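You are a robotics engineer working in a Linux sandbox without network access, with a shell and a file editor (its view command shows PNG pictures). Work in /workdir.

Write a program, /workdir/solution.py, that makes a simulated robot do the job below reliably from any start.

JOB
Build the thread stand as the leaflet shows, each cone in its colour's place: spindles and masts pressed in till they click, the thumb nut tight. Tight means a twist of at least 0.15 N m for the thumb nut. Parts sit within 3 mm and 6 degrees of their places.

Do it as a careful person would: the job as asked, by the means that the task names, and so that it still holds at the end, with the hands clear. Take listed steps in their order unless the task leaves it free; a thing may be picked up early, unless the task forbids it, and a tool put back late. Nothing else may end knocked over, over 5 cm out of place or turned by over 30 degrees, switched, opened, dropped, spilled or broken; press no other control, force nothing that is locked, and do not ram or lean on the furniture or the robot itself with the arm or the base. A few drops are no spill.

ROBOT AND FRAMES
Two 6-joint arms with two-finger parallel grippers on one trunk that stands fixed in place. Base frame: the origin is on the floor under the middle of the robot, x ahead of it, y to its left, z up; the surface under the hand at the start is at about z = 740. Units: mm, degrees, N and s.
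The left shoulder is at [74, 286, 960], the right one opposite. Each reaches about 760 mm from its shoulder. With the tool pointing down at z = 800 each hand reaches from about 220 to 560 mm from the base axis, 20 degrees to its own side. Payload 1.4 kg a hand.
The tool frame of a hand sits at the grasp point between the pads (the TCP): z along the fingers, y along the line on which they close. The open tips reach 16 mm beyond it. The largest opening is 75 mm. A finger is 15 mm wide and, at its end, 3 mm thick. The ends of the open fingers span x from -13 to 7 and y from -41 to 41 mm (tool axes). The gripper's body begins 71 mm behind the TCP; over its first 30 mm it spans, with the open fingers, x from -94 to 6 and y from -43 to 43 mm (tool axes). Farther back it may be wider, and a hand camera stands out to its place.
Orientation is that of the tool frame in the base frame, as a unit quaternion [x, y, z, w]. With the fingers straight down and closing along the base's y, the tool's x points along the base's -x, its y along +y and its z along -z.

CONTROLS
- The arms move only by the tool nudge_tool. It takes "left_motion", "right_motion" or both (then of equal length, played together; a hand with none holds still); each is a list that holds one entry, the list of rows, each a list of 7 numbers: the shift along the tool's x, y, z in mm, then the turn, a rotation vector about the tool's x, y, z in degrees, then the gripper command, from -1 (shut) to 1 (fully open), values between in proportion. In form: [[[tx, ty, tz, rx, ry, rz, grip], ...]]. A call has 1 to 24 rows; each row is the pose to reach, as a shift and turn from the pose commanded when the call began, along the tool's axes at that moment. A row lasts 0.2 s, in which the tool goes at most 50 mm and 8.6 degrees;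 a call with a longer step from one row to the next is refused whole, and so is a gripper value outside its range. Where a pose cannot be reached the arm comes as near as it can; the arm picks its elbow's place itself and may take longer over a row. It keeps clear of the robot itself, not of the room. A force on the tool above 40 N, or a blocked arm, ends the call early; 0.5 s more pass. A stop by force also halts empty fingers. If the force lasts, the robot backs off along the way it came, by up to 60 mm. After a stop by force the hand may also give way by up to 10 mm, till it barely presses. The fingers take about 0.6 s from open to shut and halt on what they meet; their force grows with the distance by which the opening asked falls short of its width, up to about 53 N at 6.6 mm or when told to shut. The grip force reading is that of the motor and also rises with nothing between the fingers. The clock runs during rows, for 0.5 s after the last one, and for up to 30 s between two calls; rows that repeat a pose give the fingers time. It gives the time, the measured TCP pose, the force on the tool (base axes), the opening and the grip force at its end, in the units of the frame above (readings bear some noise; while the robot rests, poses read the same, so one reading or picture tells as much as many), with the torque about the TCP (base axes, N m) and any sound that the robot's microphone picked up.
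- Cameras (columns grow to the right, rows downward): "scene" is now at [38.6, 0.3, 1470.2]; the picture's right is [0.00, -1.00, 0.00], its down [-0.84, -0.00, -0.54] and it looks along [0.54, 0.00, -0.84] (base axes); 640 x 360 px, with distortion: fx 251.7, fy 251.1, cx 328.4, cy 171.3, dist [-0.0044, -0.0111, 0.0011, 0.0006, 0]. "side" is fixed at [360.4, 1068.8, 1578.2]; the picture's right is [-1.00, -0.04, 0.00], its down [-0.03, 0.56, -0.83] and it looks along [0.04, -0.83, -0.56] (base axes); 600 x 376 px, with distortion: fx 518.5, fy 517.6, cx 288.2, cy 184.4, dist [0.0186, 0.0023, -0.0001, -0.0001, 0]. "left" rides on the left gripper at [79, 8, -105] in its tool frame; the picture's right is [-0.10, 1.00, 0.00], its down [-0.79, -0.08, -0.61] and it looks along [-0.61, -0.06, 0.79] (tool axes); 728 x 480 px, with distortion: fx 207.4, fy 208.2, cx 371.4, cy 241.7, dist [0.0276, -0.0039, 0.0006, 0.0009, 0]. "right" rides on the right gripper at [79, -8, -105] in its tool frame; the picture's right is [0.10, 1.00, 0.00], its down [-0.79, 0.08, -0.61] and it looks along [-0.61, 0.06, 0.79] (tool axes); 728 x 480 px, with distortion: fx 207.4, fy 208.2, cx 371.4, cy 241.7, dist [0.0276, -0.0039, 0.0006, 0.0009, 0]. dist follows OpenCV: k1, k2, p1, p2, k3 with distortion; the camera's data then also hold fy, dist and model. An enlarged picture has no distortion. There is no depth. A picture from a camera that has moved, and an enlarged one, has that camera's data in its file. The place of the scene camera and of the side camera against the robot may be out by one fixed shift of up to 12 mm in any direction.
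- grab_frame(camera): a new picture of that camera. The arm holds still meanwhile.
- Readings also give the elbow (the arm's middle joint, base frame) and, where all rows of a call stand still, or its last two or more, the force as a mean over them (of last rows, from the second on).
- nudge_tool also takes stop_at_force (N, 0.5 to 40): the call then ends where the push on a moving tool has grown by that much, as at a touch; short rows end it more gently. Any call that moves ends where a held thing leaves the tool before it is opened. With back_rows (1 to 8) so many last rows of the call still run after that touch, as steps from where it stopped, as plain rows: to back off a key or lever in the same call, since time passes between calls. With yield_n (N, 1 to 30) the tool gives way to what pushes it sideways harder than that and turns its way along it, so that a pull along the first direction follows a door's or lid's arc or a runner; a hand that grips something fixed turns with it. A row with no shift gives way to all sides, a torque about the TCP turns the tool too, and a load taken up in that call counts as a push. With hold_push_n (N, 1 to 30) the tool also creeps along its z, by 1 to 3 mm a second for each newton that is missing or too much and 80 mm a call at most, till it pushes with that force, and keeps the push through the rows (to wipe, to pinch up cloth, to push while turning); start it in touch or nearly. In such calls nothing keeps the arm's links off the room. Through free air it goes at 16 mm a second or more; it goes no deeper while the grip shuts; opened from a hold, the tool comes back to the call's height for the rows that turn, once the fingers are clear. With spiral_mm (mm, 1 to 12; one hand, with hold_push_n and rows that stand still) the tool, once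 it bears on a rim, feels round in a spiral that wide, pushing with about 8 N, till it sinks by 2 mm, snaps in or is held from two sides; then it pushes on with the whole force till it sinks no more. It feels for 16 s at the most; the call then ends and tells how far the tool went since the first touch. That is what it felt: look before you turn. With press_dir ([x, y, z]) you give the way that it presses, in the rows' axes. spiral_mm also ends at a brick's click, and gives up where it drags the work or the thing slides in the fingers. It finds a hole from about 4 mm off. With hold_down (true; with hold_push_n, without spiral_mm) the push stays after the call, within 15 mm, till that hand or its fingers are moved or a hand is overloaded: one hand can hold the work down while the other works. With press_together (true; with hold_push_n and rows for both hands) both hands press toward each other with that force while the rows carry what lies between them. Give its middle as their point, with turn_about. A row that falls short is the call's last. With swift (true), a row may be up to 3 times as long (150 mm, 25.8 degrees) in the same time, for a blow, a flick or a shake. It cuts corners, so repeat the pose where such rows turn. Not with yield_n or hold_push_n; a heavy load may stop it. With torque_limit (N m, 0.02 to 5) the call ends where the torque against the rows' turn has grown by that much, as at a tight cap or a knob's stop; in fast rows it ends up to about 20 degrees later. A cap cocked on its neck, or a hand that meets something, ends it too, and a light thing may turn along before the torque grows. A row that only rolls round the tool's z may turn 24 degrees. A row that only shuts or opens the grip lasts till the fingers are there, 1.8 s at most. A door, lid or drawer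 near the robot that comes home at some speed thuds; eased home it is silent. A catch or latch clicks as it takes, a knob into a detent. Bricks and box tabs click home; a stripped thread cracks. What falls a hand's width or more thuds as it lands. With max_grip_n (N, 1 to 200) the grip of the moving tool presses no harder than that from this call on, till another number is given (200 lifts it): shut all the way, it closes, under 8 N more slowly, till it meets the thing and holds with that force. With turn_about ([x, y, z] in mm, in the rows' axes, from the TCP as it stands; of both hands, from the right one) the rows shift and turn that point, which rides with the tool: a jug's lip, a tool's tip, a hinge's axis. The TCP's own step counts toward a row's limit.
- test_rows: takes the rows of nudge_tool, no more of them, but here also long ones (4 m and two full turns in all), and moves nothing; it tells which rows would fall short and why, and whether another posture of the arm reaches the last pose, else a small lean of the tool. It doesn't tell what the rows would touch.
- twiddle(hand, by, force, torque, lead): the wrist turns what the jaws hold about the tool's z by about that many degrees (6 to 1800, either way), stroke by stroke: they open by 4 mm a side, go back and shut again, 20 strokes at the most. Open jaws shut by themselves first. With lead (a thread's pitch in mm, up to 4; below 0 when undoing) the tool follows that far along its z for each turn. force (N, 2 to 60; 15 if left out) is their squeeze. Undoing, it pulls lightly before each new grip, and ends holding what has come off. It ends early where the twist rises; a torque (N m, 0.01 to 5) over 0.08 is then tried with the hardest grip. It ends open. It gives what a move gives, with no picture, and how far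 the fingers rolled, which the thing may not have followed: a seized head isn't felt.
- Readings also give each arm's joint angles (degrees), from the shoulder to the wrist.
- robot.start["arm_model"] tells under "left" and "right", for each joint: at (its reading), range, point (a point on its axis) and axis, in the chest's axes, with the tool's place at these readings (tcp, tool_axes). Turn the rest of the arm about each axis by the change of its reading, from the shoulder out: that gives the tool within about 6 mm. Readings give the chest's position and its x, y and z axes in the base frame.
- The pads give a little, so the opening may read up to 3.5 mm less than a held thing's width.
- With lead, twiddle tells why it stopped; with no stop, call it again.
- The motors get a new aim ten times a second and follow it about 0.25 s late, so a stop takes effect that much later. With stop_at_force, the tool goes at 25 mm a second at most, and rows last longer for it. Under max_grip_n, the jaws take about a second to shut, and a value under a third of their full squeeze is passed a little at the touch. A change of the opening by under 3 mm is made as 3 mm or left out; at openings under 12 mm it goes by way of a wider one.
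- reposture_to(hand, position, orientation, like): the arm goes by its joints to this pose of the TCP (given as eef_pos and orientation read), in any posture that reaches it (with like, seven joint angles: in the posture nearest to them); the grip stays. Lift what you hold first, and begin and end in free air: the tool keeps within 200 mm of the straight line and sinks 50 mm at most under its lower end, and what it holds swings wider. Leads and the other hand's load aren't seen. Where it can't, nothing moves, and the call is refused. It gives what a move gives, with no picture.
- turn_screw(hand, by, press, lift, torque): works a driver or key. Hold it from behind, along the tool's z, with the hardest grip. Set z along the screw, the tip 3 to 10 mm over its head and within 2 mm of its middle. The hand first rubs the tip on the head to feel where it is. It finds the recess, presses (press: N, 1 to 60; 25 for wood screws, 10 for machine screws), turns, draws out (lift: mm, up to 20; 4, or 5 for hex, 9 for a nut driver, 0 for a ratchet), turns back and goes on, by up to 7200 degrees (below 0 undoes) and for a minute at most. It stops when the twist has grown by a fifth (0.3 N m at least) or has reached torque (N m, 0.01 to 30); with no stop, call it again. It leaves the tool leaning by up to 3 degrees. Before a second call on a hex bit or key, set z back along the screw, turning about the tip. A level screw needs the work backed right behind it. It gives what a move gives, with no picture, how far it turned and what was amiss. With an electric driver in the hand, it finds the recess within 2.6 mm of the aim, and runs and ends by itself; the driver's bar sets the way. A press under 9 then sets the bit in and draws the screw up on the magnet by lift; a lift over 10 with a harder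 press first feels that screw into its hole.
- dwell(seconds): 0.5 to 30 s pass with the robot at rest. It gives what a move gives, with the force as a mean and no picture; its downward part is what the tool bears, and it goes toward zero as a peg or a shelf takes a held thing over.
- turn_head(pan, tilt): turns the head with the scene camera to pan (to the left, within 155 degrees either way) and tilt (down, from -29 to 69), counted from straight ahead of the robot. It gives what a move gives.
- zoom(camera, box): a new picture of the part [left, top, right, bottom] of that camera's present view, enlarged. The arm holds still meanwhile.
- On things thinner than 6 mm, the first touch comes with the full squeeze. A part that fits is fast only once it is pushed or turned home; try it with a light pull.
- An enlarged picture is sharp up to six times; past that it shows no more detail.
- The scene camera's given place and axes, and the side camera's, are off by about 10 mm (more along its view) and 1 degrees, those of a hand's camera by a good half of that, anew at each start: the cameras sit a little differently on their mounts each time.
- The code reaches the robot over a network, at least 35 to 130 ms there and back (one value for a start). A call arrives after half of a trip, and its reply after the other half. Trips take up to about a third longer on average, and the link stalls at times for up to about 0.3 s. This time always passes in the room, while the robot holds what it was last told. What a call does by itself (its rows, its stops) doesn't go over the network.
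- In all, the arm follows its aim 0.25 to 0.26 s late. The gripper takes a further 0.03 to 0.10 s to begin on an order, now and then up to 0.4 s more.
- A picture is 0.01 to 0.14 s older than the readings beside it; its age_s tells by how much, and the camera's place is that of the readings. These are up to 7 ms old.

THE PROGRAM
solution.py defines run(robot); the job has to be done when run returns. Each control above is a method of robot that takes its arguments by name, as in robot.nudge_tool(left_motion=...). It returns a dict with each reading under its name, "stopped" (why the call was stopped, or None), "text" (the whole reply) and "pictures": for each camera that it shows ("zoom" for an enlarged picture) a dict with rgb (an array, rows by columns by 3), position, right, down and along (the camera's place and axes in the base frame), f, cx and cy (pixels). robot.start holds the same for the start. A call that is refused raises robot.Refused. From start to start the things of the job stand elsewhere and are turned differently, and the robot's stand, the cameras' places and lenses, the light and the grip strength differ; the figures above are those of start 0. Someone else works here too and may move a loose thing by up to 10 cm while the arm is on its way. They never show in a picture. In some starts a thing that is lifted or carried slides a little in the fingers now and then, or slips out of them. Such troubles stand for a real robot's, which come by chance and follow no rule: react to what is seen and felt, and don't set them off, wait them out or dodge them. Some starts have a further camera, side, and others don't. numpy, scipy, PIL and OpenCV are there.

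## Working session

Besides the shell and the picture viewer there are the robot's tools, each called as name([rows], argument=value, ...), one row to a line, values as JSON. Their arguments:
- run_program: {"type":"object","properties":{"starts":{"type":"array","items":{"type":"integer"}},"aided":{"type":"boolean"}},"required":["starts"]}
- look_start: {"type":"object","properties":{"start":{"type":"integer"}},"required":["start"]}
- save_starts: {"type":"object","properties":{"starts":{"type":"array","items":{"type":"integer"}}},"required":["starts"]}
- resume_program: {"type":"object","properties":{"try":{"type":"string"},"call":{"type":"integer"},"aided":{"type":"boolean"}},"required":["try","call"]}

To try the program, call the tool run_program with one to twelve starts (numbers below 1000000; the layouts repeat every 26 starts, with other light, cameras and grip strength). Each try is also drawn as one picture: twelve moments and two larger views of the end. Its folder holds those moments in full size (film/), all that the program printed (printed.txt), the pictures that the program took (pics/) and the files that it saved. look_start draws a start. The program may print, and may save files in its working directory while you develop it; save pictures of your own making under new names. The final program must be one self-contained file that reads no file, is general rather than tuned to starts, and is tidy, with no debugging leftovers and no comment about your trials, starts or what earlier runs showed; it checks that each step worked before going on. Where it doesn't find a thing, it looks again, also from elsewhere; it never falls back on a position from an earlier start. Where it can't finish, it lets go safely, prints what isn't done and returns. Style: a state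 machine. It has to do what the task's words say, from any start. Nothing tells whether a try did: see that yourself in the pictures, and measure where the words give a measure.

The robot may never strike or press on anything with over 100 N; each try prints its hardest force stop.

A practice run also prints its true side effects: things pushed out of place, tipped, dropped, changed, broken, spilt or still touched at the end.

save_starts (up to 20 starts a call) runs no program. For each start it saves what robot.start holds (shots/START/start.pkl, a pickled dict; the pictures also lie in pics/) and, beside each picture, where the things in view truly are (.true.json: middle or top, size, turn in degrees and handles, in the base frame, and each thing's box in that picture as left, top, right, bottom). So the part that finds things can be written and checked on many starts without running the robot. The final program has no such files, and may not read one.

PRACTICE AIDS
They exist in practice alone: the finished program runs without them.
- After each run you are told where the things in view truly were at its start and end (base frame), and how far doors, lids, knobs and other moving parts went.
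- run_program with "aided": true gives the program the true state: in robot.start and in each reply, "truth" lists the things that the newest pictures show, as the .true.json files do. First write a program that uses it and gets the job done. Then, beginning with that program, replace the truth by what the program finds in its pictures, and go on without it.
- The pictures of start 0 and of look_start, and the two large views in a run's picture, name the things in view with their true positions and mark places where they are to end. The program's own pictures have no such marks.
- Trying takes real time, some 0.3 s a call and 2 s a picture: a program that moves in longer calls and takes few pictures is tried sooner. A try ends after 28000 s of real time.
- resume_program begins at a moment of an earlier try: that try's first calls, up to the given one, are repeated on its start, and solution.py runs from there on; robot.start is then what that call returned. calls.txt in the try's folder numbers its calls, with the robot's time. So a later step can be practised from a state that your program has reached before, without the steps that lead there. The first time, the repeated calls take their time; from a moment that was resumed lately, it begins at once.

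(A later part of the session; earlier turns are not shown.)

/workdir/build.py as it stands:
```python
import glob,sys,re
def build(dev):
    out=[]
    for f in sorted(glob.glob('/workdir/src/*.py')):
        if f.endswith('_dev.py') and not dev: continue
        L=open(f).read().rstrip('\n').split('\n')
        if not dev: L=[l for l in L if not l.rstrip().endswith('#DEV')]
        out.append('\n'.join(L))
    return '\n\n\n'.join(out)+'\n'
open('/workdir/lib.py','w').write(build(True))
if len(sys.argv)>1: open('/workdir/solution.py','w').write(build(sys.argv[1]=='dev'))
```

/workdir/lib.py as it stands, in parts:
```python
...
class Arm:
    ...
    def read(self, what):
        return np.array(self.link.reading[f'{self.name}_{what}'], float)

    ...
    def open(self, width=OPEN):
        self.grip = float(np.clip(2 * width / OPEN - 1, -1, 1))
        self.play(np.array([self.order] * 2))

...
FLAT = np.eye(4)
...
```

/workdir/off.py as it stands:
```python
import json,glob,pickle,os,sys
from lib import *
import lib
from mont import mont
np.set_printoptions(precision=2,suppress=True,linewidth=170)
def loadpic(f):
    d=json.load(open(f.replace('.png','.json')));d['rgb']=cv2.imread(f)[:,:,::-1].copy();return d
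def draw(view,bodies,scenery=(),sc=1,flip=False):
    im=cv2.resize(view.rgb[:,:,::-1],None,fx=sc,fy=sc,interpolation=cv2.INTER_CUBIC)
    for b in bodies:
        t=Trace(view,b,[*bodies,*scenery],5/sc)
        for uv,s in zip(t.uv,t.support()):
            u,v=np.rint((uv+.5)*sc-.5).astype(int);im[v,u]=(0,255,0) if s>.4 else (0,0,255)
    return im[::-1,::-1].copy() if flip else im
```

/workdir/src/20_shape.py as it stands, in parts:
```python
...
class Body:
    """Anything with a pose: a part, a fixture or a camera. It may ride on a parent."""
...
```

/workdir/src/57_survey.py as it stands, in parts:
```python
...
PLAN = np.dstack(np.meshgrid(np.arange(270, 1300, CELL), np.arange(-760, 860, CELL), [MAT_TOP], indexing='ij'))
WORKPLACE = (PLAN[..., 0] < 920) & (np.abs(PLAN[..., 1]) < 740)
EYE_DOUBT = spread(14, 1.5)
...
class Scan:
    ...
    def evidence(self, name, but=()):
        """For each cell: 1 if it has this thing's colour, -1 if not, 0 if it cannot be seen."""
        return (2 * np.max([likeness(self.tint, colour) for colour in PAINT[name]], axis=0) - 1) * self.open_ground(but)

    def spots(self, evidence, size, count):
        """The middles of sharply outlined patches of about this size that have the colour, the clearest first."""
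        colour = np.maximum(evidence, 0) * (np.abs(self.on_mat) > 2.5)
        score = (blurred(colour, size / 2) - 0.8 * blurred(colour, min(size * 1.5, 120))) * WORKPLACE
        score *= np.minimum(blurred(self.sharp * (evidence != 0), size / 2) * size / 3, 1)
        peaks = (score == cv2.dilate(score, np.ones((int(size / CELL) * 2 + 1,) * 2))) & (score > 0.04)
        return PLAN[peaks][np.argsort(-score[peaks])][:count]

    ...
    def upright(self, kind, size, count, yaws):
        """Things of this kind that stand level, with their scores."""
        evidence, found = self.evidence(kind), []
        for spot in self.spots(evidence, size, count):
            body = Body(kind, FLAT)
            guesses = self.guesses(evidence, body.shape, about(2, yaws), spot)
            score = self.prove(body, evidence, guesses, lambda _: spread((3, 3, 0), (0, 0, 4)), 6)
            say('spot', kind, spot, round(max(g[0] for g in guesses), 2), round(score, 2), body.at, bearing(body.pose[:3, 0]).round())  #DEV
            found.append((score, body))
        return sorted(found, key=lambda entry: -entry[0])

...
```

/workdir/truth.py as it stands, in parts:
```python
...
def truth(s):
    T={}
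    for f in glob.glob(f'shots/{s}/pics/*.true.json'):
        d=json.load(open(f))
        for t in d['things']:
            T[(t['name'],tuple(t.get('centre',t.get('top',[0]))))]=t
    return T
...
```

```bash
cd /workdir && cat src/60_steps.py src/95_dev.py exp.py tsurvey.py data.py
```

```text
# ---------------------------------------------------------------- handling

class Lost(Setback):
    """A part is not where it was thought to be."""


RESTING = spread((4, 4, 1), (2, 2, 3))
IN_HAND = spread(2.5, 4)
SEATED = spread((1.2, 1.2, 3), (2, 2, 1.5))


def nearest_tool(part, pose, grip, like):
    """The tool's pose with this grip on the part at this pose, spun as its symmetry allows to be most like another."""
    kind = KINDS[part.kind]
    tools = pose @ (spin(np.arange(360.0)) if kind.round else kind.spins) @ grip
    return tools[np.argmax((tools[:, :3, :3] * like[:3, :3]).sum((1, 2)))]


def carrying(arm, pose, like):
    """The tool's pose that brings its load to this pose."""
    return nearest_tool(arm.load, pose, inv(arm.load.pose) @ arm.tool.pose, like)


def take(world, part, site, reach):
    """Looks at the part from close by, grips it and lifts it."""
    arm, kind = reach.arm, KINDS[part.kind]
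    start = moved(reach.tool, reach.standoff)
    world.make_way(arm, [start, reach.tool])
    arm.grip = 2 * opening(reach.width) / OPEN - 1
    world.travel(arm, arm.model.solve(start))
    view = arm.camera.closeup(part.corners, 30)
    world.locate([view])
    if not world.gauge([view], part, RESTING):
        raise Lost(f'the {part.name} is not where it was seen')
    tool = nearest_tool(part, part.pose, reach.grip, reach.tool)
    say('take', part.name, desc(reach), 'shift', change(reach.tool, tool))  #DEV
    if norm(change(reach.tool, tool)[:3]) > 10:
        raise Setback(f'the {part.name} has shifted')
    near = moved(tool, reach.standoff * 0.6)
    arm.follow(np.vstack([arm.line(near), arm.line(tool, near)]), 14.0)
    arm.settle(tool, within=1.3, tries=3)
    arm.shut(kind.force)
    say('gap', arm.gap, 'miss', change(tool, arm.tool.pose))  #DEV
    if not -5 < arm.gap - reach.width < 4.5:
        back_off(arm, reach)
        raise Setback(f'the grip on the {part.name} missed')
    part.pose = moved(part.pose, arm.tool.pose[:3, 1] * apply(inv(arm.tool.pose), tool[:3, 3])[1] * -1)
    part.attach(arm.eye)
    arm.load = part
    arm.glide(moved(arm.tool.pose, site.rise), 8.0, free=False)
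    part.sunk = 0.0


def back_off(arm, reach):
    arm.open(opening(reach.width))
    arm.glide(moved(arm.tool.pose, reach.standoff), 16.0)


def sight(world, part, arms, points, doubt):
    """Pictures of the points by these arms correct the cameras' poses and the part's."""
    views = [arm.camera.closeup(points, 22) for arm in arms]
    world.locate(views)
    return world.gauge(views, part, doubt)


class Descent:
    """The way of a held part straight down to its seat (a pose in the base's axes)."""

    def __init__(self, world, seat, reach):
        self.world, self.seat, self.reach = world, seat, reach
        self.arm, self.part = reach.arm, reach.arm.load
        self.kind = KINDS[self.part.kind]

    @property
    def goal(self):
        return self.world.base.pose @ self.seat

    @property
    def height(self):
        return apply(inv(self.goal), self.part.at)[2]

    def tool_at(self, height):
        return carrying(self.arm, self.goal @ shift(z=height), self.reach.tool)

    def push(self, heights, force, offsets=None, twists=None):
        """A row for each height, with a straight downward force and, if given, sideways offsets and twists."""
        arm, count = self.arm, len(heights)
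        offsets = np.zeros((count, 3)) if offsets is None else offsets
        twists = np.zeros(count) if twists is None else twists
        tool, pivot = self.tool_at(0), self.goal[:3, 3]
        poses = [moved(turned(tool, EZ * t, pivot), EZ * h + d) for h, d, t in zip(heights, offsets, twists)]
        arm.drive(arm.model.solve(np.array(poses)), arm.strain(arm.q, offsets * 0.08 - EZ * force, self.part.at))
        say('push', force, round(heights[-1], 1), norm(offsets, axis=1).max().round(1), change(self.goal, self.part.pose), arm.read('ft_force'))  #DEV

    def circle(self, inner, outer):
        t = np.linspace(0, 1, 23)
        radius = inner + (outer - inner) * t
        twists = 0 * t if self.kind.round else radius * np.sin(t * 2 * np.pi)
        self.push(np.full(len(t), self.height), 1.5, heading(t * 1080) * radius[:, None], twists)

    def feel(self, level, near):
        """Works the part down to this height with a light push, circling ever wider where it sticks too high."""
        radii, start = [0, 2, 3.5, 5], self.height
        stuck = 0
        while self.height > level + 0.4 and stuck < len(radii):
            before = self.height
            if stuck:
                self.circle(*radii[stuck - 1:stuck + 1])
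            else:
                step = min(np.clip(start - before, 3, 22), max(before - level - 3, 0.5))
                self.push(np.linspace(before, before - step, int(step / 5) + 3), 0.9)
            stuck = 0 if before - self.height > 2 else stuck + 1
            if stuck and self.height < level + near:
                break
        return self.height < level + near

    def press(self):
        """Pushes harder and harder till the part snaps in."""
        arm, posture, point = self.arm, self.arm.q, self.part.at
        heard = len(arm.link.heard)
        for force in (8, 13, 18, 23, 28, 33):
            arm.lean(posture, -EZ * force, point)
            snapped = any('snap' in sound or 'click' in sound for sound in arm.link.heard[heard:])
            if snapped:
                break
        say('pressed', force, arm.link.heard[heard:], arm.read('ft_force'), change(self.goal, self.part.pose))  #DEV
        arm.lean(posture, -EZ * 0.5, point)
        return snapped

    def relax(self):
        self.arm.lean(self.arm.q, np.zeros(3), self.part.at)


def line_up(world, way):
    """Brings the held part over its place and lines it up by sight."""
    arm, other, kind, part = way.arm, world.other(way.arm), way.kind, way.part
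    world.make_way(arm, [way.tool_at(kind.lead + 10), way.tool_at(way.reach.drop)])
    world.travel(arm, arm.model.solve(way.tool_at(kind.lead + 10)))
    entry = apply(way.goal, [(0, 0, kind.lead + z) for z in (1, 3, 5)])
    eyes = [arm]
    if kind.within < 1.8 and world.watch(other, entry, (entry[0] - arm.eye.at) * (1, 1, 0)):
        eyes.append(other)
    for _ in range(3):
        if not sight(world, part, eyes, np.vstack([entry, part.corners]), IN_HAND):
            raise Setback(f'the {part.name} cannot be made out in the hand')
        off = change(arm.tool.pose, way.tool_at(kind.lead + 2.5))
        arm.settle(way.tool_at(kind.lead + 2.5), part.at, kind.within * 0.7, 5)
        say('aligned', off, change(way.goal, part.pose))  #DEV
        if norm(off[:2]) < 6 and norm(off[3:]) < 4:
            break


def insert(world, seat, reach):
    way = Descent(world, seat, reach)
    arm, kind = way.arm, way.kind
    for _ in range(3):
        line_up(world, way)
        if kind.name == 'nut':
            return
        arm.glide(way.tool_at(kind.lead - 2.5), 3.0, free=False)
        if kind.free < kind.lead - 5:
            arm.glide(way.tool_at(max(kind.free, reach.drop)), 10.0, free=False)
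        say('glided', change(way.goal, way.part.pose))  #DEV
        if way.feel(max(reach.drop, 2 * kind.snaps), kind.near) and (not kind.snaps or way.press()):
            way.relax()
            return
        way.relax()
        arm.glide(way.tool_at(kind.lead + 10), 8.0, free=False)
    raise Setback(f'the {way.part.name} does not go into its place')


def let_go(world, reach, pose, parent=None):
    arm = reach.arm
    part = arm.load
    arm.open(opening(reach.width))
    arm.load = None
    part.attach(parent)
    part.pose = pose
    arm.glide(moved(arm.tool.pose, reach.standoff), 16.0)
import os, pickle, sys, time
np.set_printoptions(precision=2, suppress=True, linewidth=200)
DEV = dict(n=0, calls=0, pics=0, t0=time.time(), log=[], truth=None, draw=True)


def say(*a):
    with open('say.txt', 'a') as f:
        print(f'[{DEV["calls"]}]', *a, file=f)


def dev_call(link, control, arguments, reply):
    DEV['calls'] += 1
    DEV['pics'] += len(reply.get('pictures', {}))
    if reply.get('truth'):
        DEV['truth'] = reply['truth']
    known = ('time', 'left_', 'right_', 'chest', 'head', 'right joints', 'left joints', 'picture', 'truth')
    extra = [l for l in reply['text'].split('\n') if l and not l.startswith(known)]
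    if extra and control not in ('zoom', 'grab_frame'):
        say('TEXT', control, ' | '.join(extra)[:400])
    DEV['log'].append((control, arguments, {k: v for k, v in reply.items() if k not in ('pictures', 'truth')}, [a.order.copy() for a in link.arms]))


def dev_fit(tag, fit):
    DEV['n'] += 1
    traces = fit.traces(4)
    s, n = fit.support()
    say(f'fit{DEV["n"]} {tag} sup {s:.2f}/{n}', ' '.join(f'{m.kind}{fit.outcome(m)[0].round(1).tolist()}' for m in fit.movers if tag != 'locate' or m.kind in ('lens', 'base')).replace(', ', ' '))
    if not DEV['draw']:
        return
    os.makedirs('ov', exist_ok=True)
    for k, view in enumerate(dict.fromkeys(v for v, _ in fit.pairs)):
        im = view.rgb[:, :, ::-1].copy()
        for t in traces:
            if t.view is view:
                for uv, s in zip(t.uv, t.support()):
                    u, v = np.rint(uv).astype(int)
                    im[v:v + 2, u:u + 1] = (0, 255, 0) if s > .4 else (0, 0, 255)
        if view.size[0] == 728:
            im = im[::-1, ::-1].copy()
        cv2.imwrite(f'ov/{DEV["n"]:03d}_{k}_{tag.replace(" ", "")}.jpg', im, [1, 90])


def dev_world(robot):
    """A world filled from the true state."""
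    world = World(Link(robot))
    truth = [t for t in robot.start['truth']]
    return world, truth


def dev_fill(world, truth):
    black = next(t['centre'] for t in truth if t['name'] == 'black mast')
    x, y = black[:2]
    world.mat = Body('mat', shift(x + 29.2, y + 200.2, MAT_TOP))
    world.base = Body('base', shift(x + 45.4, y + 200, MAT_TOP))
    for t in truth:
        kind = {'cone dish': 'dish', 'cone holder': 'holder', 'thread guide': 'guide', 'spacer collar': 'collar'}.get(t['name'], t['name'])
        kind = 'cone' if 'thread cone' in kind else kind
        c = t['centre']
        b = Part(t['name'].replace(' thread', '') if kind == 'cone' else kind, shift(c[0], c[1], t['foot_top_z'][0]), {'spindle': 14, 'black mast': 22, 'silver mast': 22}.get(kind, 0))
        if 3 < t['tilt'] < 20 and kind == 'dish':
            rel = apply(inv(world.mat.pose), c)[:2]
            k = np.argmax(np.abs(rel) - MAT_HALF)
            b.pose = frame(rotation(np.cross(EZ, np.eye(3)[k] * np.sign(rel[k])) * t['tilt']), c) @ shift(z=-5.5)
        if kind == 'guide':
            b.pose = shift(c[0], c[1], t['foot_top_z'][0]) @ spin(t['yaw'] + 90) @ shift(32, 0, 0)
        world.parts.append(b)
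        stand = {'spindle': 'spindle block', 'black mast': 'mast block', 'silver mast': 'mast block', 'collar': 'peg'}.get(kind)
        if stand:
            world.fixtures.append(Body(stand, shift(c[0], c[1], MAT_TOP)))


def dev_save(world, name):
    robot, world.link.robot = world.link.robot, None
    pickle.dump((world, DEV['calls'], DEV['n']), open(f'/workdir/tmp/ck_{name}.pkl', 'wb'))
    world.link.robot = robot
    say('CHECKPOINT', name, 'time', world.link.reading['time'], 'real', round(time.time() - DEV['t0']))


def dev_load(robot, name):
    world, DEV['calls'], DEV['n'] = pickle.load(open(f'/workdir/tmp/ck_{name}.pkl', 'rb'))
    world.link.robot = robot
    for b in world.things() + [b for a in world.arms for b in a.bodies]:
        b.shape = SHAPES.get(b.kind, b.shape)
    return world


def dev_end():
    pickle.dump(DEV['log'], open('log.pkl', 'wb'))
    say('END pics', DEV['pics'], 'real', round(time.time() - DEV['t0']), 'cpu', round(time.process_time()))


def desc(r):
    z = r.tool[:3, 2]
    return f'{r.arm.name[0]} p{np.degrees(np.arcsin(-z[2])):.0f} az{bearing(z):.0f} d{r.drop:.0f} ${r.price:.1f}'
from lib import *
SE=[('spindle',0,y,6) for y in(85,0,-85)]+[('dish',0,y,20) for y in(85,0,-85)]+[('holder',0,y,23) for y in(85,0,-85)]+[(n+' cone',0,y,23) for n,y in(('navy',85),('pink',0),('yellow',-85))]+[('black mast',67,0,23),('silver mast',67,0,133),('guide',67,0,245),('collar',67,0,261),('nut',67,0,269)]
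def begin(robot):
    w=World(Link(robot))
    for a in w.arms: w.park(a)
    w.link.call('grab_frame',camera='scene');dev_fill(w,DEV['truth'])
    for a in w.arms:
        w.find_fingers(a)
        for p,az,pi,ro in (((420,200,960),-10,70,0),((520,120,980),-40,55,30),((480,330,950),-30,65,-50)):
            M=frame(aimed(az*a.side,pi,ro*a.side),np.multiply(p,(1,a.side,1))+(0,-50,30))
            w.travel(a,a.model.solve(M))
            w.locate([a.camera.whole()])
        w.park(a)
    return w
def step(w,k):
    name,*s=SE[k];seat=shift(*s)
    p=min((p for p in w.parts if p.name==name and not p.parent),key=lambda p:norm(p.at-w.base.at))
    c=plan(w,p,w.base.pose@seat);say('STEP',k,name,[desc(l[1]) for l in c])
    take(w,p,*c[0]);r=c[1][1];insert(w,seat,r)
    if name=='nut': return r
    pose=w.base.pose@seat
    sp=np.round(bearing((inv(pose)@p.pose)[:3,0])/(1 if KINDS[p.kind].round else 90))*(1 if KINDS[p.kind].round else 90)
    let_go(w,r,pose@spin(sp),w.base)
    p.attach(None);ok=sight(w,p,[r.arm],p.corners,SEATED);p.attach(w.base)
    say('SEATED',name,ok,change(w.base.pose@seat@spin(sp),p.pose),'time',w.link.reading['time'])
    if KINDS[p.kind].snaps: p.local=seat@spin(sp)
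def refresh(w):
    w.link.call('grab_frame',camera='scene');T=list(DEV['truth'])
    try: w.link.call('grab_frame',camera='side');T+=[t for t in DEV['truth'] if not any(norm(np.subtract(t['centre'],u['centre']))<1 for u in T)]
    except Setback: pass
    class W: pass
    v=W();v.parts=[];v.fixtures=[]
    if not any(t['name']=='black mast' for t in T): T.append(dict(name='black mast',centre=[0,0,0],foot_top_z=[0,0],tilt=0))
    dev_fill(v,T)
    for p in w.parts:
        if p.parent: continue
        if not any(q.name==p.name and norm(q.at-p.at)<8 for q in v.parts):
            c=[q for q in v.parts if q.name==p.name and not any(r.name==p.name and norm(q.at-r.at)<8 for r in w.parts)]
            if c: q=min(c,key=lambda q:norm(q.at-p.at));say('MOVED',p.name,p.at,q.at);p.pose=q.pose
def tstep(w,k):
    for i in range(3):
        try: return step(w,k)
        except Lost as e: say('LOST',e);refresh(w)
    raise Setback('x')
from data import *
import lib,time,sys,os
DEV['draw']=False
NAMES={'dish':3,'holder':3,'navy cone':1,'pink cone':1,'yellow cone':1,'guide':1,'collar':1,'nut':1}
class L: arms=[]
def survey(k):
    v,T=load(k);w=World(L());t0=time.time()
    w.mat=find_mat(v);sc=Scan(w,v)
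    s,w.base=sc.upright('base',70,3,np.arange(0,360,10))[0];out=[f'base {s:.2f}']
    s,lf=sc.upright('leaflet',120,2,np.arange(-40,41,4))[0];out.append(f'leaf {s:.2f}');w.fixtures.append(lf)
    for b,p in sc.stocked(): w.fixtures.append(b);w.parts.append(p)
    out.append(f'stock {len(w.parts)}')
    b=next(t['centre'] for t in T if t['name']=='black mast');G=shift(b[0]+45.4,b[1]+200,749)@inv(w.base.pose)
    for n in ('navy cone','pink cone','yellow cone','holder','dish','guide','collar','nut'):
        ps=sc.parts(n,NAMES[n]);w.parts+=ps
        if len(ps)<NAMES[n]: out.append('MISSING '+n)
        for p in ps:
            c=apply(G,p.middle);tt=[t for t in T if n.split()[0] in t['name']]
            if tt:
                t=min(tt,key=lambda t:norm(c-t['centre']));e=norm(c-t['centre']);dt=angle(p.axis,EZ)-t['tilt']
                out.append(f'{n[:2]}{p.score:.2f}'+(f'[{(c-t["centre"]).round()} t{dt:.0f}]' if e>4 or abs(dt)>4 else ''))
            else: out.append(f'{n} {p.score:.2f} {c.round()} t{angle(p.axis,EZ):.0f}')
    print(k,' '.join(out),f'{time.time()-t0:.1f}s')
    im=v.rgb[:,:,::-1].copy()
    for b in w.things():
        t=Trace(v,b,w.things(),2)
        for uv,s in zip(t.uv,t.support()):
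            u,vv=np.rint(uv).astype(int);im[vv:vv+2,u:u+2]=(0,255,0) if s>.4 else (0,0,255)
    cv2.imwrite(f'tmp/s{k}.png',im)
    return w,v,sc
if __name__=='__main__':
    if os.path.exists('say.txt'): os.remove('say.txt')
    for k in sys.argv[1:]: survey(int(k))
import pickle,glob,numpy as np,cv2
from lib import *
def load(k):
    f=sorted(glob.glob(f'/workdir/runs/0[2-9]*_start{k}/survey.pkl'))[-1]
    d=pickle.load(open(f,'rb'))
    if 'all' not in d:
        st,R=pickle.load(open(f.replace('survey','rec'),'rb'));T={}
        for c,a,r in R:
            for t in r.get('truth') or []: T[(t['name'],tuple(t.get('centre',t.get('top'))))]=t
        d['all']=list(T.values());pickle.dump(d,open(f,'wb'))
    v=View(dict(rgb=d['rgb'],f=d['f'][0],cx=d['c'][0]+.5,cy=d['c'][1]+.5),Body('lens',d['pose']))
    return v,d['all']
```

```bash
cd /workdir && python3 - <<'E'
import re
s=open('src/57_survey.py').read()
s=s.replace("""        evidence, found = self.evidence(kind), []
        for spot in self.spots(evidence, size, count):
            body = Body(kind, FLAT)""","""        evidence, found = self.evidence(kind), []
        if kind != 'leaflet':
            evidence[self.on_mat > 12] = -1
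        for spot in self.spots(evidence, size, count):
            body = Body(kind, FLAT)""")
s=s.replace("WORKPLACE = (PLAN[..., 0] < 920) & (np.abs(PLAN[..., 1]) < 740)","WORKPLACE = (np.abs(PLAN[..., 0] - 605) < 315) & (np.abs(PLAN[..., 1]) < 740)")
open('src/57_survey.py','w').write(s)
E
python3 build.py; python3 tsurvey.py 26 27 28 29 30 31 32 33 34 35 36 37; cat solution.py | head -40
```

```text
26 base 1.20 leaf 1.07 stock 5 na1.08 pi1.06 ye1.13 ho1.13 ho1.12 ho1.10 di1.13 di1.13 di1.12 gu1.20 co1.09[[ 3. -6. -8.] t0] nut 1.04 [ 379. -198.  756.] t0 5.4s
27 base 1.25 leaf 1.19 stock 5 na1.10 pi1.18 ye1.08 ho1.14 ho1.08 ho1.04 di1.11 di1.09 di1.09 gu1.16 co1.08[[ 6. -5. -8.] t0] nut 1.05 [ 552. -382.  756.] t0 5.5s
28 base 1.22 leaf 0.77 stock 5 na1.07 pi0.97 ye1.07 ho1.12 ho1.02 ho0.94 di1.03 di0.98 di0.92 gu1.18 co1.01[[ 5. -4. -8.] t0] nut 0.88 [ 449. -434.  747.] t0 7.5s
29 base 1.21 leaf 0.48 stock 5 na1.06 pi1.09[[3. 1. 2.] t2] ye1.06 ho1.17 ho0.87 ho0.84 di1.14 di1.09[[ 4.  1. -1.] t-0] di1.01[[-1.  1.  5.] t3] gu1.03 co0.96[[ 3. -5. -8.] t0] nut 0.84 [ 345. -204.  758.] t25 9.3s
30 base 1.26 leaf 1.18 stock 5 na1.07 pi1.05 ye0.91 ho1.14 ho1.05 ho1.04 di1.12 di1.11 di1.05 gu1.19 co1.10[[ 5. -5. -8.] t0] nut 1.02 [ 351. -525.  747.] t0 3.8s
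31 base 1.24 leaf 1.14 stock 5 na1.07 pi1.17 ye1.06 ho1.20 ho1.11 ho1.04 di1.17 di1.13 di1.07 gu1.16 co1.03[[ 5. -6. -8.] t0] nut 1.13 [ 318. -430.  751.] t43 4.2s
32 base 1.22 leaf 0.69 stock 5 na1.00 pi1.10 ye1.07 ho1.18 ho1.13 ho1.12 di1.12 di1.07 di1.07 gu1.12 co1.13[[ 4. -6. -8.] t0] nut 0.98 [ 312. -121.  752.] t91 3.6s
33 base 1.28 leaf 0.64 stock 5 na0.82[[-5. -2.  4.] t4] pi0.98 ye0.93 ho0.97 ho0.97 ho0.79 di1.19 di1.02 di1.01 gu1.19 co0.99[[ 6. -5. -8.] t0] nut 0.79 [ 393. -268.  756.] t178 5.7s
34 base 1.27 leaf 1.17 stock 5 na1.15 pi1.18 ye1.13 ho1.14 ho1.05 ho1.03 di1.18 di1.16 di1.12 gu1.17 co1.02[[ 3. -5. -8.] t0] nut 0.87 [ 362. -206.  756.] t0 7.9s
35 base 1.22 leaf 1.02 stock 5 na1.11 pi1.14[[-1.  0.  5.] t1] ye0.88 ho1.14 ho1.07 ho1.06 di1.21 di1.18 di1.18 gu1.16 co1.12[[ 3. -6. -8.] t0] nut 1.15 [ 331. -355.  756.] t2 4.5s
36 base 1.26 leaf 0.59 stock 5 na1.10 pi0.95 ye0.87 ho1.07 ho0.94 ho0.81 di1.07[[-3. -1.  5.] t3] di1.03 di1.02 gu1.17 co0.98[[ 4. -5. -8.] t0] nut 0.91 [ 432. -190.  756.] t0 9.0s
37 base 1.21 leaf 1.21 stock 5 na1.00 pi1.10[[4. 1. 1.] t2] ye1.05[[4. 1. 1.] t2] ho1.13 ho1.10 ho1.05 di1.13 di1.09 di1.03 gu1.13 co1.11[[ 3. -5. -8.] t0] nut 1.01 [ 380. -120.  756.] t1 4.7s
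import sys
sys.path.insert(0,'/workdir')
from exp import *
import lib
def run(robot):
  REC=[]
  orig=lib.dev_call
  def rec(link,control,arguments,reply):
      orig(link,control,arguments,reply);REC.append((control,arguments,reply))
  lib.dev_call=rec
  DEV['draw']=False
  try:
    w=World(Link(robot))
    w.link.call('turn_head',pan=0,tilt=55)
    for a in w.arms: w.park(a)
    r=w.link.call('grab_frame',camera='scene');T=list(DEV['truth'])
    eye=Body('lens',camera_pose(r['pictures']['scene']));cam=Camera(w.link,'scene',eye)
    pts=np.array([(250,-680,740),(250,720,740),(900,680,740),(900,-560,740),(900,0,980)])
    v=cam.mosaic(pts)
    cv2.imwrite('mosaic.png',v.rgb[:,:,::-1])
    pickle.dump(dict(rgb=v.rgb,f=v.f,c=v.c,pose=eye.pose,truth=T,q=[a.q for a in w.arms]),open('survey.pkl','wb'))
    dev_fill(w,T)
    for a in w.arms:
        w.find_fingers(a)
        for p,az,pi,ro in (((420,200,960),-10,70,0),((520,120,980),-40,55,30),((480,330,950),-30,65,-50)):
            M=frame(aimed(az*a.side,pi,ro*a.side),np.multiply(p,(1,a.side,1))+(0,-50,30))
            w.travel(a,a.model.solve(M))
            w.locate([a.camera.whole()])
        w.park(a)
  finally:
    pickle.dump((robot.start,REC),open('rec.pkl','wb'))
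    dev_end()
```

View /workdir/tmp/s33.png

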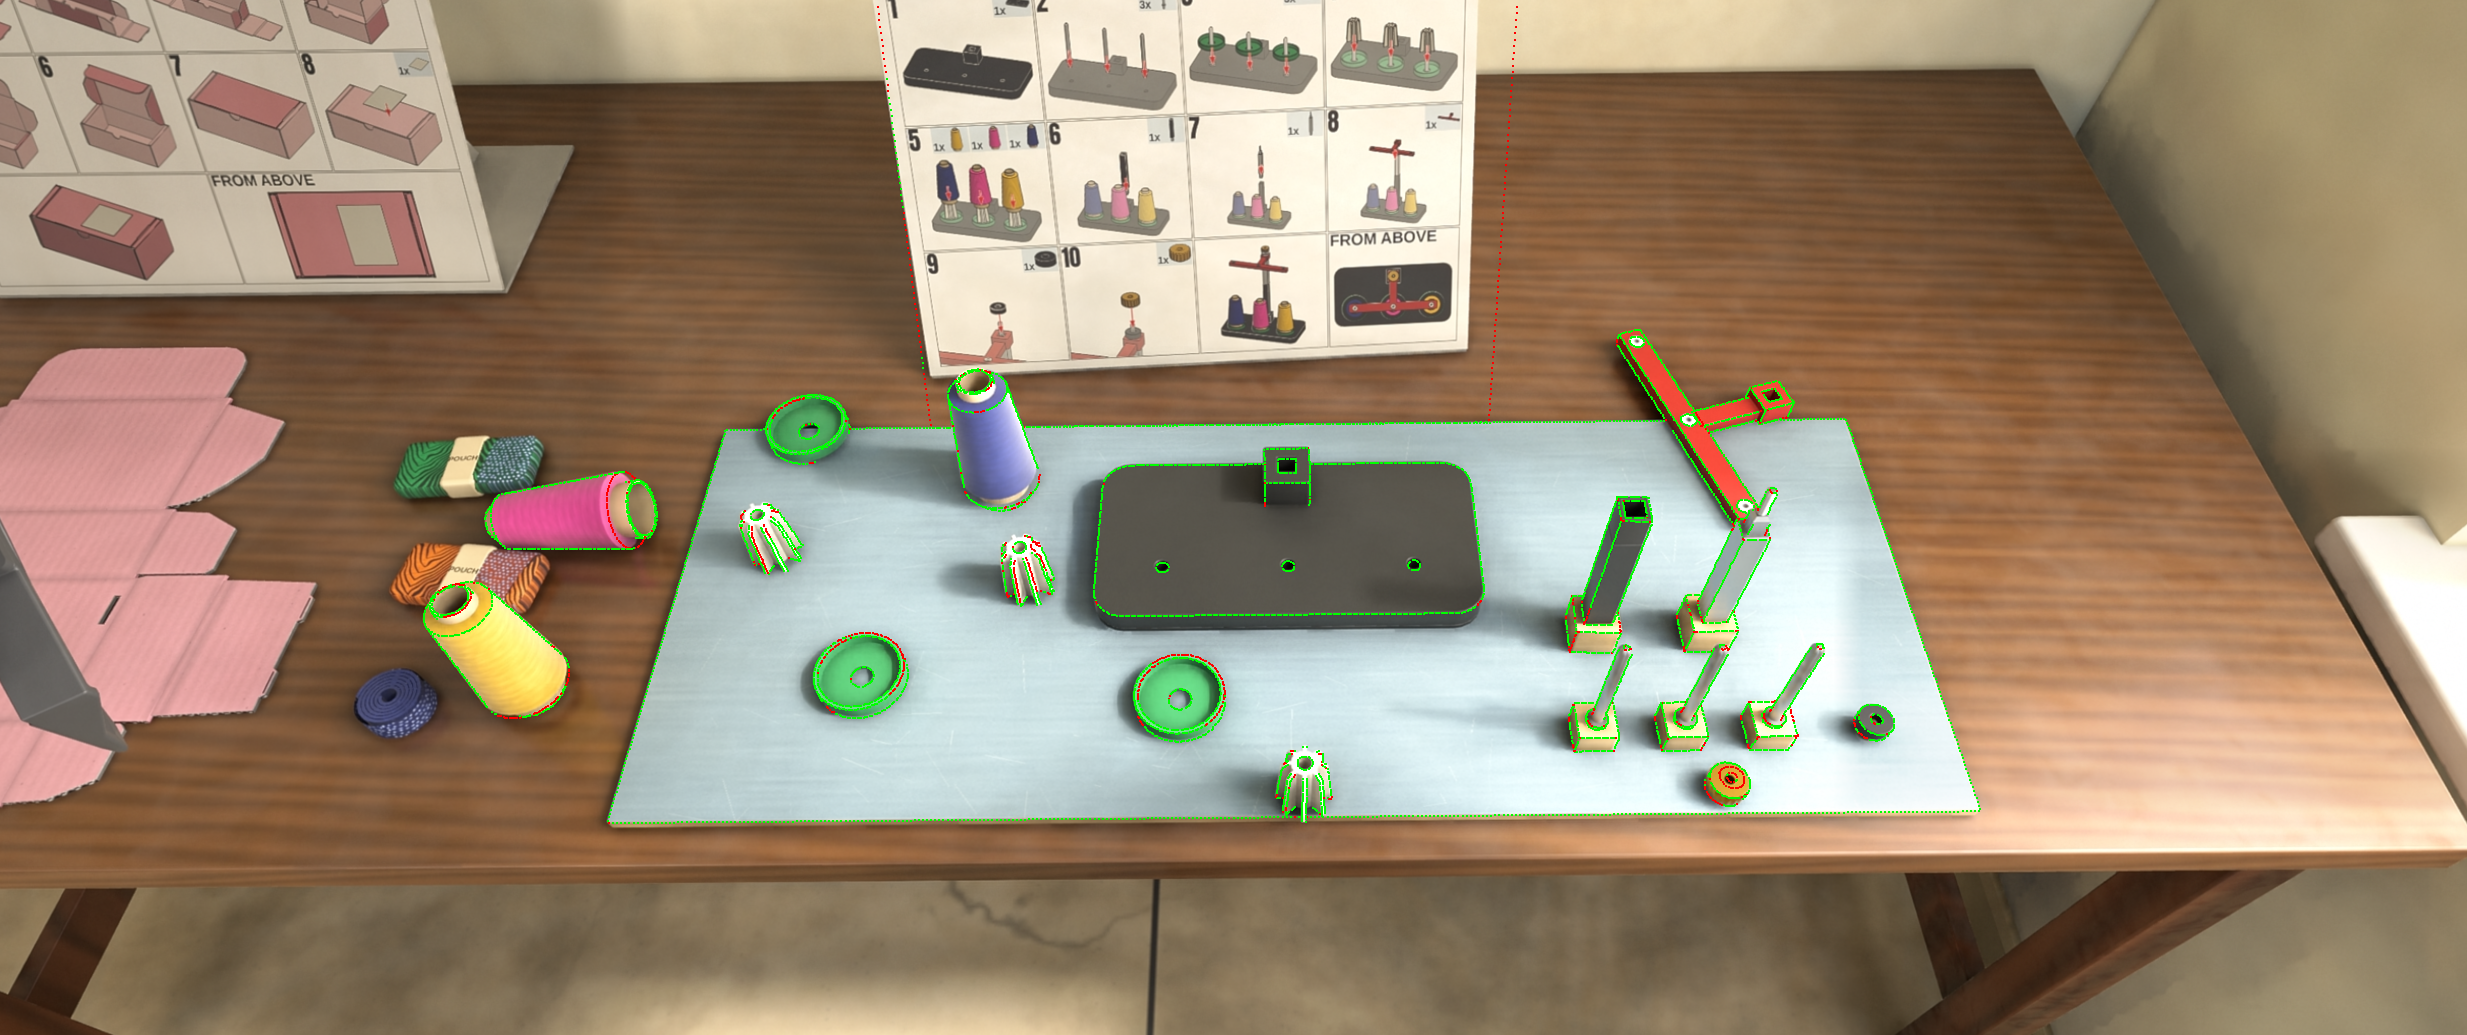

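```bash
cd /workdir && cat runs/021_start0/solution.py; echo ------; cat runs/022_start0/solution.py; echo ------; cat tplan.py truth.py; ls shots | tr '\n' ' '
```

```text
import sys
sys.path.insert(0,'/workdir')
from exp import *
def run(robot):
  try:
    w=dev_load(robot,'n29');r=w.r;arm=r.arm;other=w.other(arm);nut=arm.load;arm.load=None
    seat=w.base.pose@shift(67,0,269);nut.attach(w.base);nut.pose=seat@shift(z=2.3)
    def tools(az,pitch,h):
        R=aimed(az,pitch);return seat@frame(R,np.array([0,0,10.5+h])-R@np.array([1,0,6.]))
    az=np.arange(-90,100,2.5)
    for pitch in (20,25,30,35,40,45):
        ok=np.ones(len(az),bool)
        for h in (0,6):
            q=arm.model.solve(tools(az,pitch,h));ok&=(slack(q)>2)&(np.nan_to_num(q[:,2])>30)
            ok[ok]=w.room_at(arm,q[ok],33,but=[p for p in w.parts if p.kind in('silver mast','collar','nut')])>3
        say(pitch,az[ok])
        if pitch==35: hi,lo=az[ok].max(),az[ok].min()
    lo=max(lo,hi-97);pitch=35
    def arc(a,b,h): return arm.model.solve(tools(np.linspace(a,b,int(abs(b-a)/7.5)+2)[1:],pitch,h))
    def tr():
        v=arm.camera.closeup(apply(seat,[(0,0,-18),(0,0,30)]),15);w.locate([v]);w.gauge([v],nut,spread((.3,.3,2),.3))
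        say('TRUTH',change(seat,nut.pose)[:3],[(t['centre'],t['yaw'],t['tilt']) for t in DEV['truth'] if t['name'] in('thumb nut','cone stand base','thread guide')])
    arm.glide(tools(lo,pitch,2));tr()
    for k in range(15):
        h=max(0,2-k*.25)
        arm.drive(arc(lo,hi,h));a=change(tools(hi,pitch,h),arm.tool.pose)
        arm.shut(10);g=arm.gap;t0=arm.read('torque')
        arm.drive(arc(hi,lo,h));b=change(tools(lo,pitch,h),arm.tool.pose)
        say(k,a,b,g,arm.gap,t0[2],arm.read('torque')[2],arm.read('grip_force'),w.link.reading['time'])
        arm.open(33)
        tr();dev_save(w,f'm{k}')
  finally: dev_end()
------
import sys
sys.path.insert(0,'/workdir')
from exp import *
def run(robot):
  try:
    w=dev_load(robot,'n29');seat=w.base.pose@shift(67,0,269)
    w=dev_load(robot,'m14');r=w.r;arm=r.arm
    def tools(az,pitch,h):
        R=aimed(az,pitch);return seat@frame(R,np.array([0,0,10.5+h])-R@np.array([1,0,6.]))
    pitch=35;h=1
    def arc(a,b,h,st=7.5): return arm.model.solve(tools(np.linspace(a,b,int(abs(b-a)/st)+2)[1:],pitch,h))
    def tr():
        v=arm.camera.closeup(apply(seat,[(0,0,-18),(0,0,30)]),15)
        say('TRUTH',[(t['centre'],t['yaw'],t['tilt']) for t in DEV['truth'] if t['name'] in('thumb nut','cone stand base')])
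    a=-22
    for F in (20,30,53,53):
        arm.drive(arc(a,50,h));arm.shut(F);a=50
        say('F',F,arm.gap,arm.read('torque'),arm.torques(),arm.read('grip_force'))
        for k in range(5):
            arm.drive(arc(a,a-12,h,3));a-=12
            lag=(arm.order-arm.q-arm.droop)*STIFFNESS
            J=jacobian(arm.side,arm.q,seat[:3,3]+EZ*10);wr=np.linalg.solve(np.vstack([J[:3]*0.18/np.pi,J[3:]]).T,lag)
            say(a,change(tools(a,pitch,h),arm.tool.pose),arm.gap,arm.read('torque'),wr,[(t['yaw']) for t in DEV['truth'] if t['name'] in('thumb nut','cone stand base')])
        arm.open(33);tr();dev_save(w,f'f{F}')
  finally: dev_end()
------
from off import *
import time,sys
class Fake:
    class Refused(Exception): pass
    def __init__(s,start): s.start=pickle.load(open(f'shots/{start}/start.pkl','rb'))
from truth import truth
def make(s):
    w=World(Link(Fake(s)));dev_fill(w,list(truth(s).values()))
    for a in w.arms:
        a.q=inverse(a.side, frame(aimed(40 * a.side, 65), (270, 500 * a.side, 1030)));a.eye.pose=a.model.camera(a.q)
    w.parts.append(Part('nut',shift(w.base.at[0]-100,w.base.at[1]-120,MAT_TOP)));w.parts[-1].name='nut'
    return w
SE=[('spindle',0,y,6) for y in(85,0,-85)]+[('dish',0,y,20) for y in(85,0,-85)]+[('holder',0,y,23) for y in(85,0,-85)]+[('cone',0,y,23) for y in(85,0,-85)]+[('black mast',67,0,22.5),('silver mast',67,0,132),('guide',67,0,243.7),('collar',67,0,259.5),('nut',67,0,267.5)]
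def desc0(site,r):
    z=r.tool[:3,2];return f'{r.arm.name[0]} p{np.degrees(np.arcsin(-z[2])):.0f} az{bearing(z):.0f} d{r.drop:.0f} ${r.price:.1f}'
if __name__=='__main__':
  for s in map(int,sys.argv[1:]):
    w=make(s);print('==',s,w.base.at)
    for p in w.parts: p.sunk={'spindle':14,'black mast':22,'silver mast':22}.get(p.kind,0)
    for kind,x,y,z in SE:
        p=min((p for p in w.parts if p.kind==kind and not p.parent),key=lambda p:norm(p.at-w.base.at))
        t=time.process_time();seat=w.base.pose@shift(x,y,z);c=plan(w,p,seat)
        print(f'{kind:12s}{p.at[:2].round()} {time.process_time()-t:.1f}s',' | '.join(desc(l[1]) for l in c) if c else 'NONE')
        p.attach(w.base);p.pose=seat
import json,glob,sys
def truth(s):
    T={}
    for f in glob.glob(f'shots/{s}/pics/*.true.json'):
        d=json.load(open(f))
        for t in d['things']:
            T[(t['name'],tuple(t.get('centre',t.get('top',[0]))))]=t
    return T
if __name__=='__main__':
  for s in sys.argv[1:]:
    print('==',s)
    for k,t in sorted(truth(s).items()):
        print('  ',{a:b for a,b in t.items() if a!='box'})
0 1 10 11 12 13 14 15 16 17 18 19 2 20 21 22 23 24 25 26 27 28 29 3 30 31 32 33 34 35 36 37 38 39 4 5 6 7 8 9 
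```

```bash
cd /workdir && python3 - <<'E'
from truth import truth
import numpy as np
for s in range(26):
    T=list(truth(s).values())
    b=next(t['centre'] for t in T if t['name']=='black mast');bx,by=b[0]+45.4,b[1]+200
    near=[(t['name'][-6:],int(t['centre'][0]-bx),int(t['centre'][1]-by)) for t in T if 'centre' in t and -130<t['centre'][0]-bx<0 and -185<t['centre'][1]-by<175 and 'base' not in t['name']]
    oth=sorted({t['name'] for t in T}-{'black mast','silver mast','spindle','cone dish','cone holder','thread guide','spacer collar','navy thread cone','pink thread cone','yellow thread cone'})
    print(s,round(bx),round(by),near,oth)
E
grep -n "^\[" runs/022_start0/printed.txt | cut -c1-200 | head -30
```

```text
0 500 -100 [] []
1 550 0 [('e dish', -100, -99)] []
2 550 50 [('e dish', -105, 122), ('holder', -120, -58)] []
3 500 -100 [] []
4 500 -50 [('e dish', -128, 85)] []
5 500 -100 [('holder', -82, -10), ('e dish', -114, 89)] []
6 500 -50 [] []
7 550 0 [('e dish', -94, 71)] []
8 500 -50 [('e dish', -109, 90)] []
9 500 -50 [('e dish', -114, -8)] []
10 550 -50 [] []
11 550 -50 [('e dish', -99, 110)] []
12 500 -50 [] []
13 500 -100 [('d cone', -108, 74)] []
14 550 -50 [('d cone', -85, 60), ('holder', -109, -77)] []
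15 550 -50 [('holder', -93, 111)] []
16 500 -100 [('e dish', -111, 138), ('e dish', -125, -28)] []
17 500 -50 [('e dish', -97, 10)] []
18 500 -50 [('d cone', -127, 86)] []
19 550 -50 [('e dish', -93, 105)] []
20 500 -50 [('e dish', -113, 117), ('e dish', -93, -46)] []
21 500 -100 [] []
22 550 0 [('holder', -127, 17)] []
23 500 -50 [('holder', -120, 103), ('d cone', -104, -20)] []
24 500 -100 [('e dish', -92, -105), ('holder', -86, 10)] []
25 550 -50 [('d cone', -92, 146)] []
1:[636] F 20 23.5 [-0.04  0.1  -0.01] [ 0.11  0.57  1.04  0.68 -0.06  0.02] 15.7
2:[637] 38 [ 0.86  0.32 -1.04 -0.22 -0.33  0.87] 22.8 [ 0.   -0.03  0.16] [-5.01 -0.22 -1.18  0.33 -1.03 -0.58] [-72.0, -90.0]
3:[638] 26 [ 0.08  0.34 -1.32 -0.43 -0.1   1.07] 23.5 [-0.06 -0.03  0.18] [-4.32 -0.25 -1.06  0.28 -0.94 -0.43] [-76.0, -90.0]
4:[639] 14 [-0.82  0.95 -1.48 -0.45  0.31  0.56] 24.0 [-0.03  0.01  0.13] [ 0.19  0.43 -0.47  0.02 -0.05 -0.16] [-77.0, -90.0]
5:[640] 2 [ 0.7   0.86 -1.3  -0.31 -0.04  0.43] 23.6 [-0.14 -0.01  0.03] [ 2.33  1.93  1.74 -0.27  0.92 -0.42] [-77.0, -90.0]
6:[641] -10 [ 1.59  1.42 -1.23 -0.1   0.13  0.53] 22.8 [-0.02 -0.05  0.23] [-2.76 -0.8  -1.4   0.11 -0.68  0.07] [-77.0, -90.0]
7:[643] TRUTH [([567.0, -100.0, 1025.0], -77.0, 0), ([525.0, -100.0, 771.0], -90.0, 0)]
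8:[643] CHECKPOINT f20 time 1269.4 real 416
9:[645] F 30 23.6 [-0.04 -0.05 -0.06] [-0.38 -0.33 -0.7  -0.5   0.07 -0.06] 30.9
10:[646] 38 [ 1.32  0.69 -0.56 -0.17 -0.38  0.27] 22.4 [-0.01 -0.08  0.12] [-4.2  -0.86 -0.83  0.33 -0.82 -0.3 ] [-77.0, -90.0]
11:[647] 26 [ 0.48  1.13 -0.57 -0.4  -0.51  1.29] 22.3 [ 0.02 -0.09  0.23] [-1.58  0.63  0.81 -0.05 -0.05 -0.41] [-84.0, -90.0]
12:[648] 14 [ 0.57  1.08 -0.33 -0.54 -0.18  1.92] 22.6 [0.05 0.03 0.41] [ 1.81  3.06  1.33 -0.45  0.74 -0.73] [-94.0, -90.0]
13:[649] 2 [-0.27  1.19 -0.75 -0.56  0.21  1.18] 23.6 [ 0.06 -0.06  0.28] [ 1.33  1.84  0.56 -0.2   0.46 -0.51] [-94.0, -90.0]
14:[650] -10 [-0.46  1.58 -0.78 -0.48 -0.05  0.67] 23.8 [ 0.02 -0.01  0.16] [ 6.68  4.8   4.4  -0.52  2.38 -1.23] [-94.0, -90.0]
15:[652] TRUTH [([567.0, -100.0, 1025.0], -94.0, 0), ([525.0, -100.0, 771.0], -90.0, 0)]
16:[652] CHECKPOINT f30 time 1284.1 real 463
17:[654] F 53 23.5 [-0.04 -0.01 -0.07] [-0.51  0.68  0.67  0.34  0.12 -0.04] 53.0
18:[655] 38 [ 1.43  1.23 -0.5  -0.11 -0.62  1.21] 23.8 [-0.01 -0.13  0.21] [-5.02 -0.13 -0.85  0.25 -0.93 -0.63] [-95.0, -90.0]
19:[656] 26 [ 1.36  0.97 -0.83 -0.25 -0.36  0.32] 23.0 [ 0.   -0.02 -0.02] [-4.05 -1.23 -0.6   0.33 -0.75 -0.14] [-95.0, -90.0]
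20:[657] 14 [ 0.6   0.89 -0.36 -0.53 -0.08  1.78] 22.1 [ 0.06 -0.02  0.33] [ 0.35  2.34  0.33 -0.28  0.26 -0.65] [-96.0, -90.0]
21:[658] 2 [ 0.42  1.41 -0.49 -0.59  0.31  2.32] 22.3 [0.08 0.03 0.55] [ 0.35  2.99  0.36 -0.36  0.3  -0.9 ] [-106.0, -90.0]
22:[659] -10 [-0.21  1.65 -0.39 -0.53  0.74  2.08] 22.9 [ 0.05 -0.01  0.47] [-0.59  1.97 -0.68 -0.21 -0.11 -0.71] [-113.0, -90.0]
23:[661] TRUTH [([567.0, -100.0, 1025.0], -113.0, 0), ([525.0, -100.0, 771.0], -90.0, 0)]
24:[661] CHECKPOINT f53 time 1298.0 real 512
25:[663] F 53 22.6 [-0.08 -0.06 -0.15] [-0.31  0.12  0.15  0.11 -0.04 -0.04] 53.7
26:[664] 38 [ 0.85  1.13 -0.41 -0.37 -0.91  2.22] 22.6 [0.02 0.07 0.57] [-4.66  0.91 -0.65  0.15 -0.83 -0.91] [-113.0, -90.0]
27:[665] 26 [ 0.96  1.11 -0.15 -0.36 -0.78  1.65] 23.6 [-0.04  0.06  0.4 ] [-0.12  1.7   2.01 -0.33  0.48 -0.52] [-114.0, -90.0]
28:[666] 14 [ 0.09  1.06 -0.82 -0.61 -0.03  0.97] 23.6 [ 0.02 -0.05  0.17] [ 0.83  1.14  0.3  -0.1   0.3  -0.32] [-114.0, -90.0]
29:[667] 2 [ 0.44  0.52 -0.71 -0.36 -0.32  0.05] 22.3 [-0.06 -0.04 -0.03] [ 5.63  3.22  3.67 -0.47  1.95 -0.58] [-114.0, -90.0]
30:[668] -10 [-0.63  1.85 -0.43 -0.52  0.97  2.2 ] 22.7 [ 0.08 -0.01  0.52] [-3.14  0.28 -2.7  -0.   -1.08 -0.34] [-114.0, -90.0]
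```

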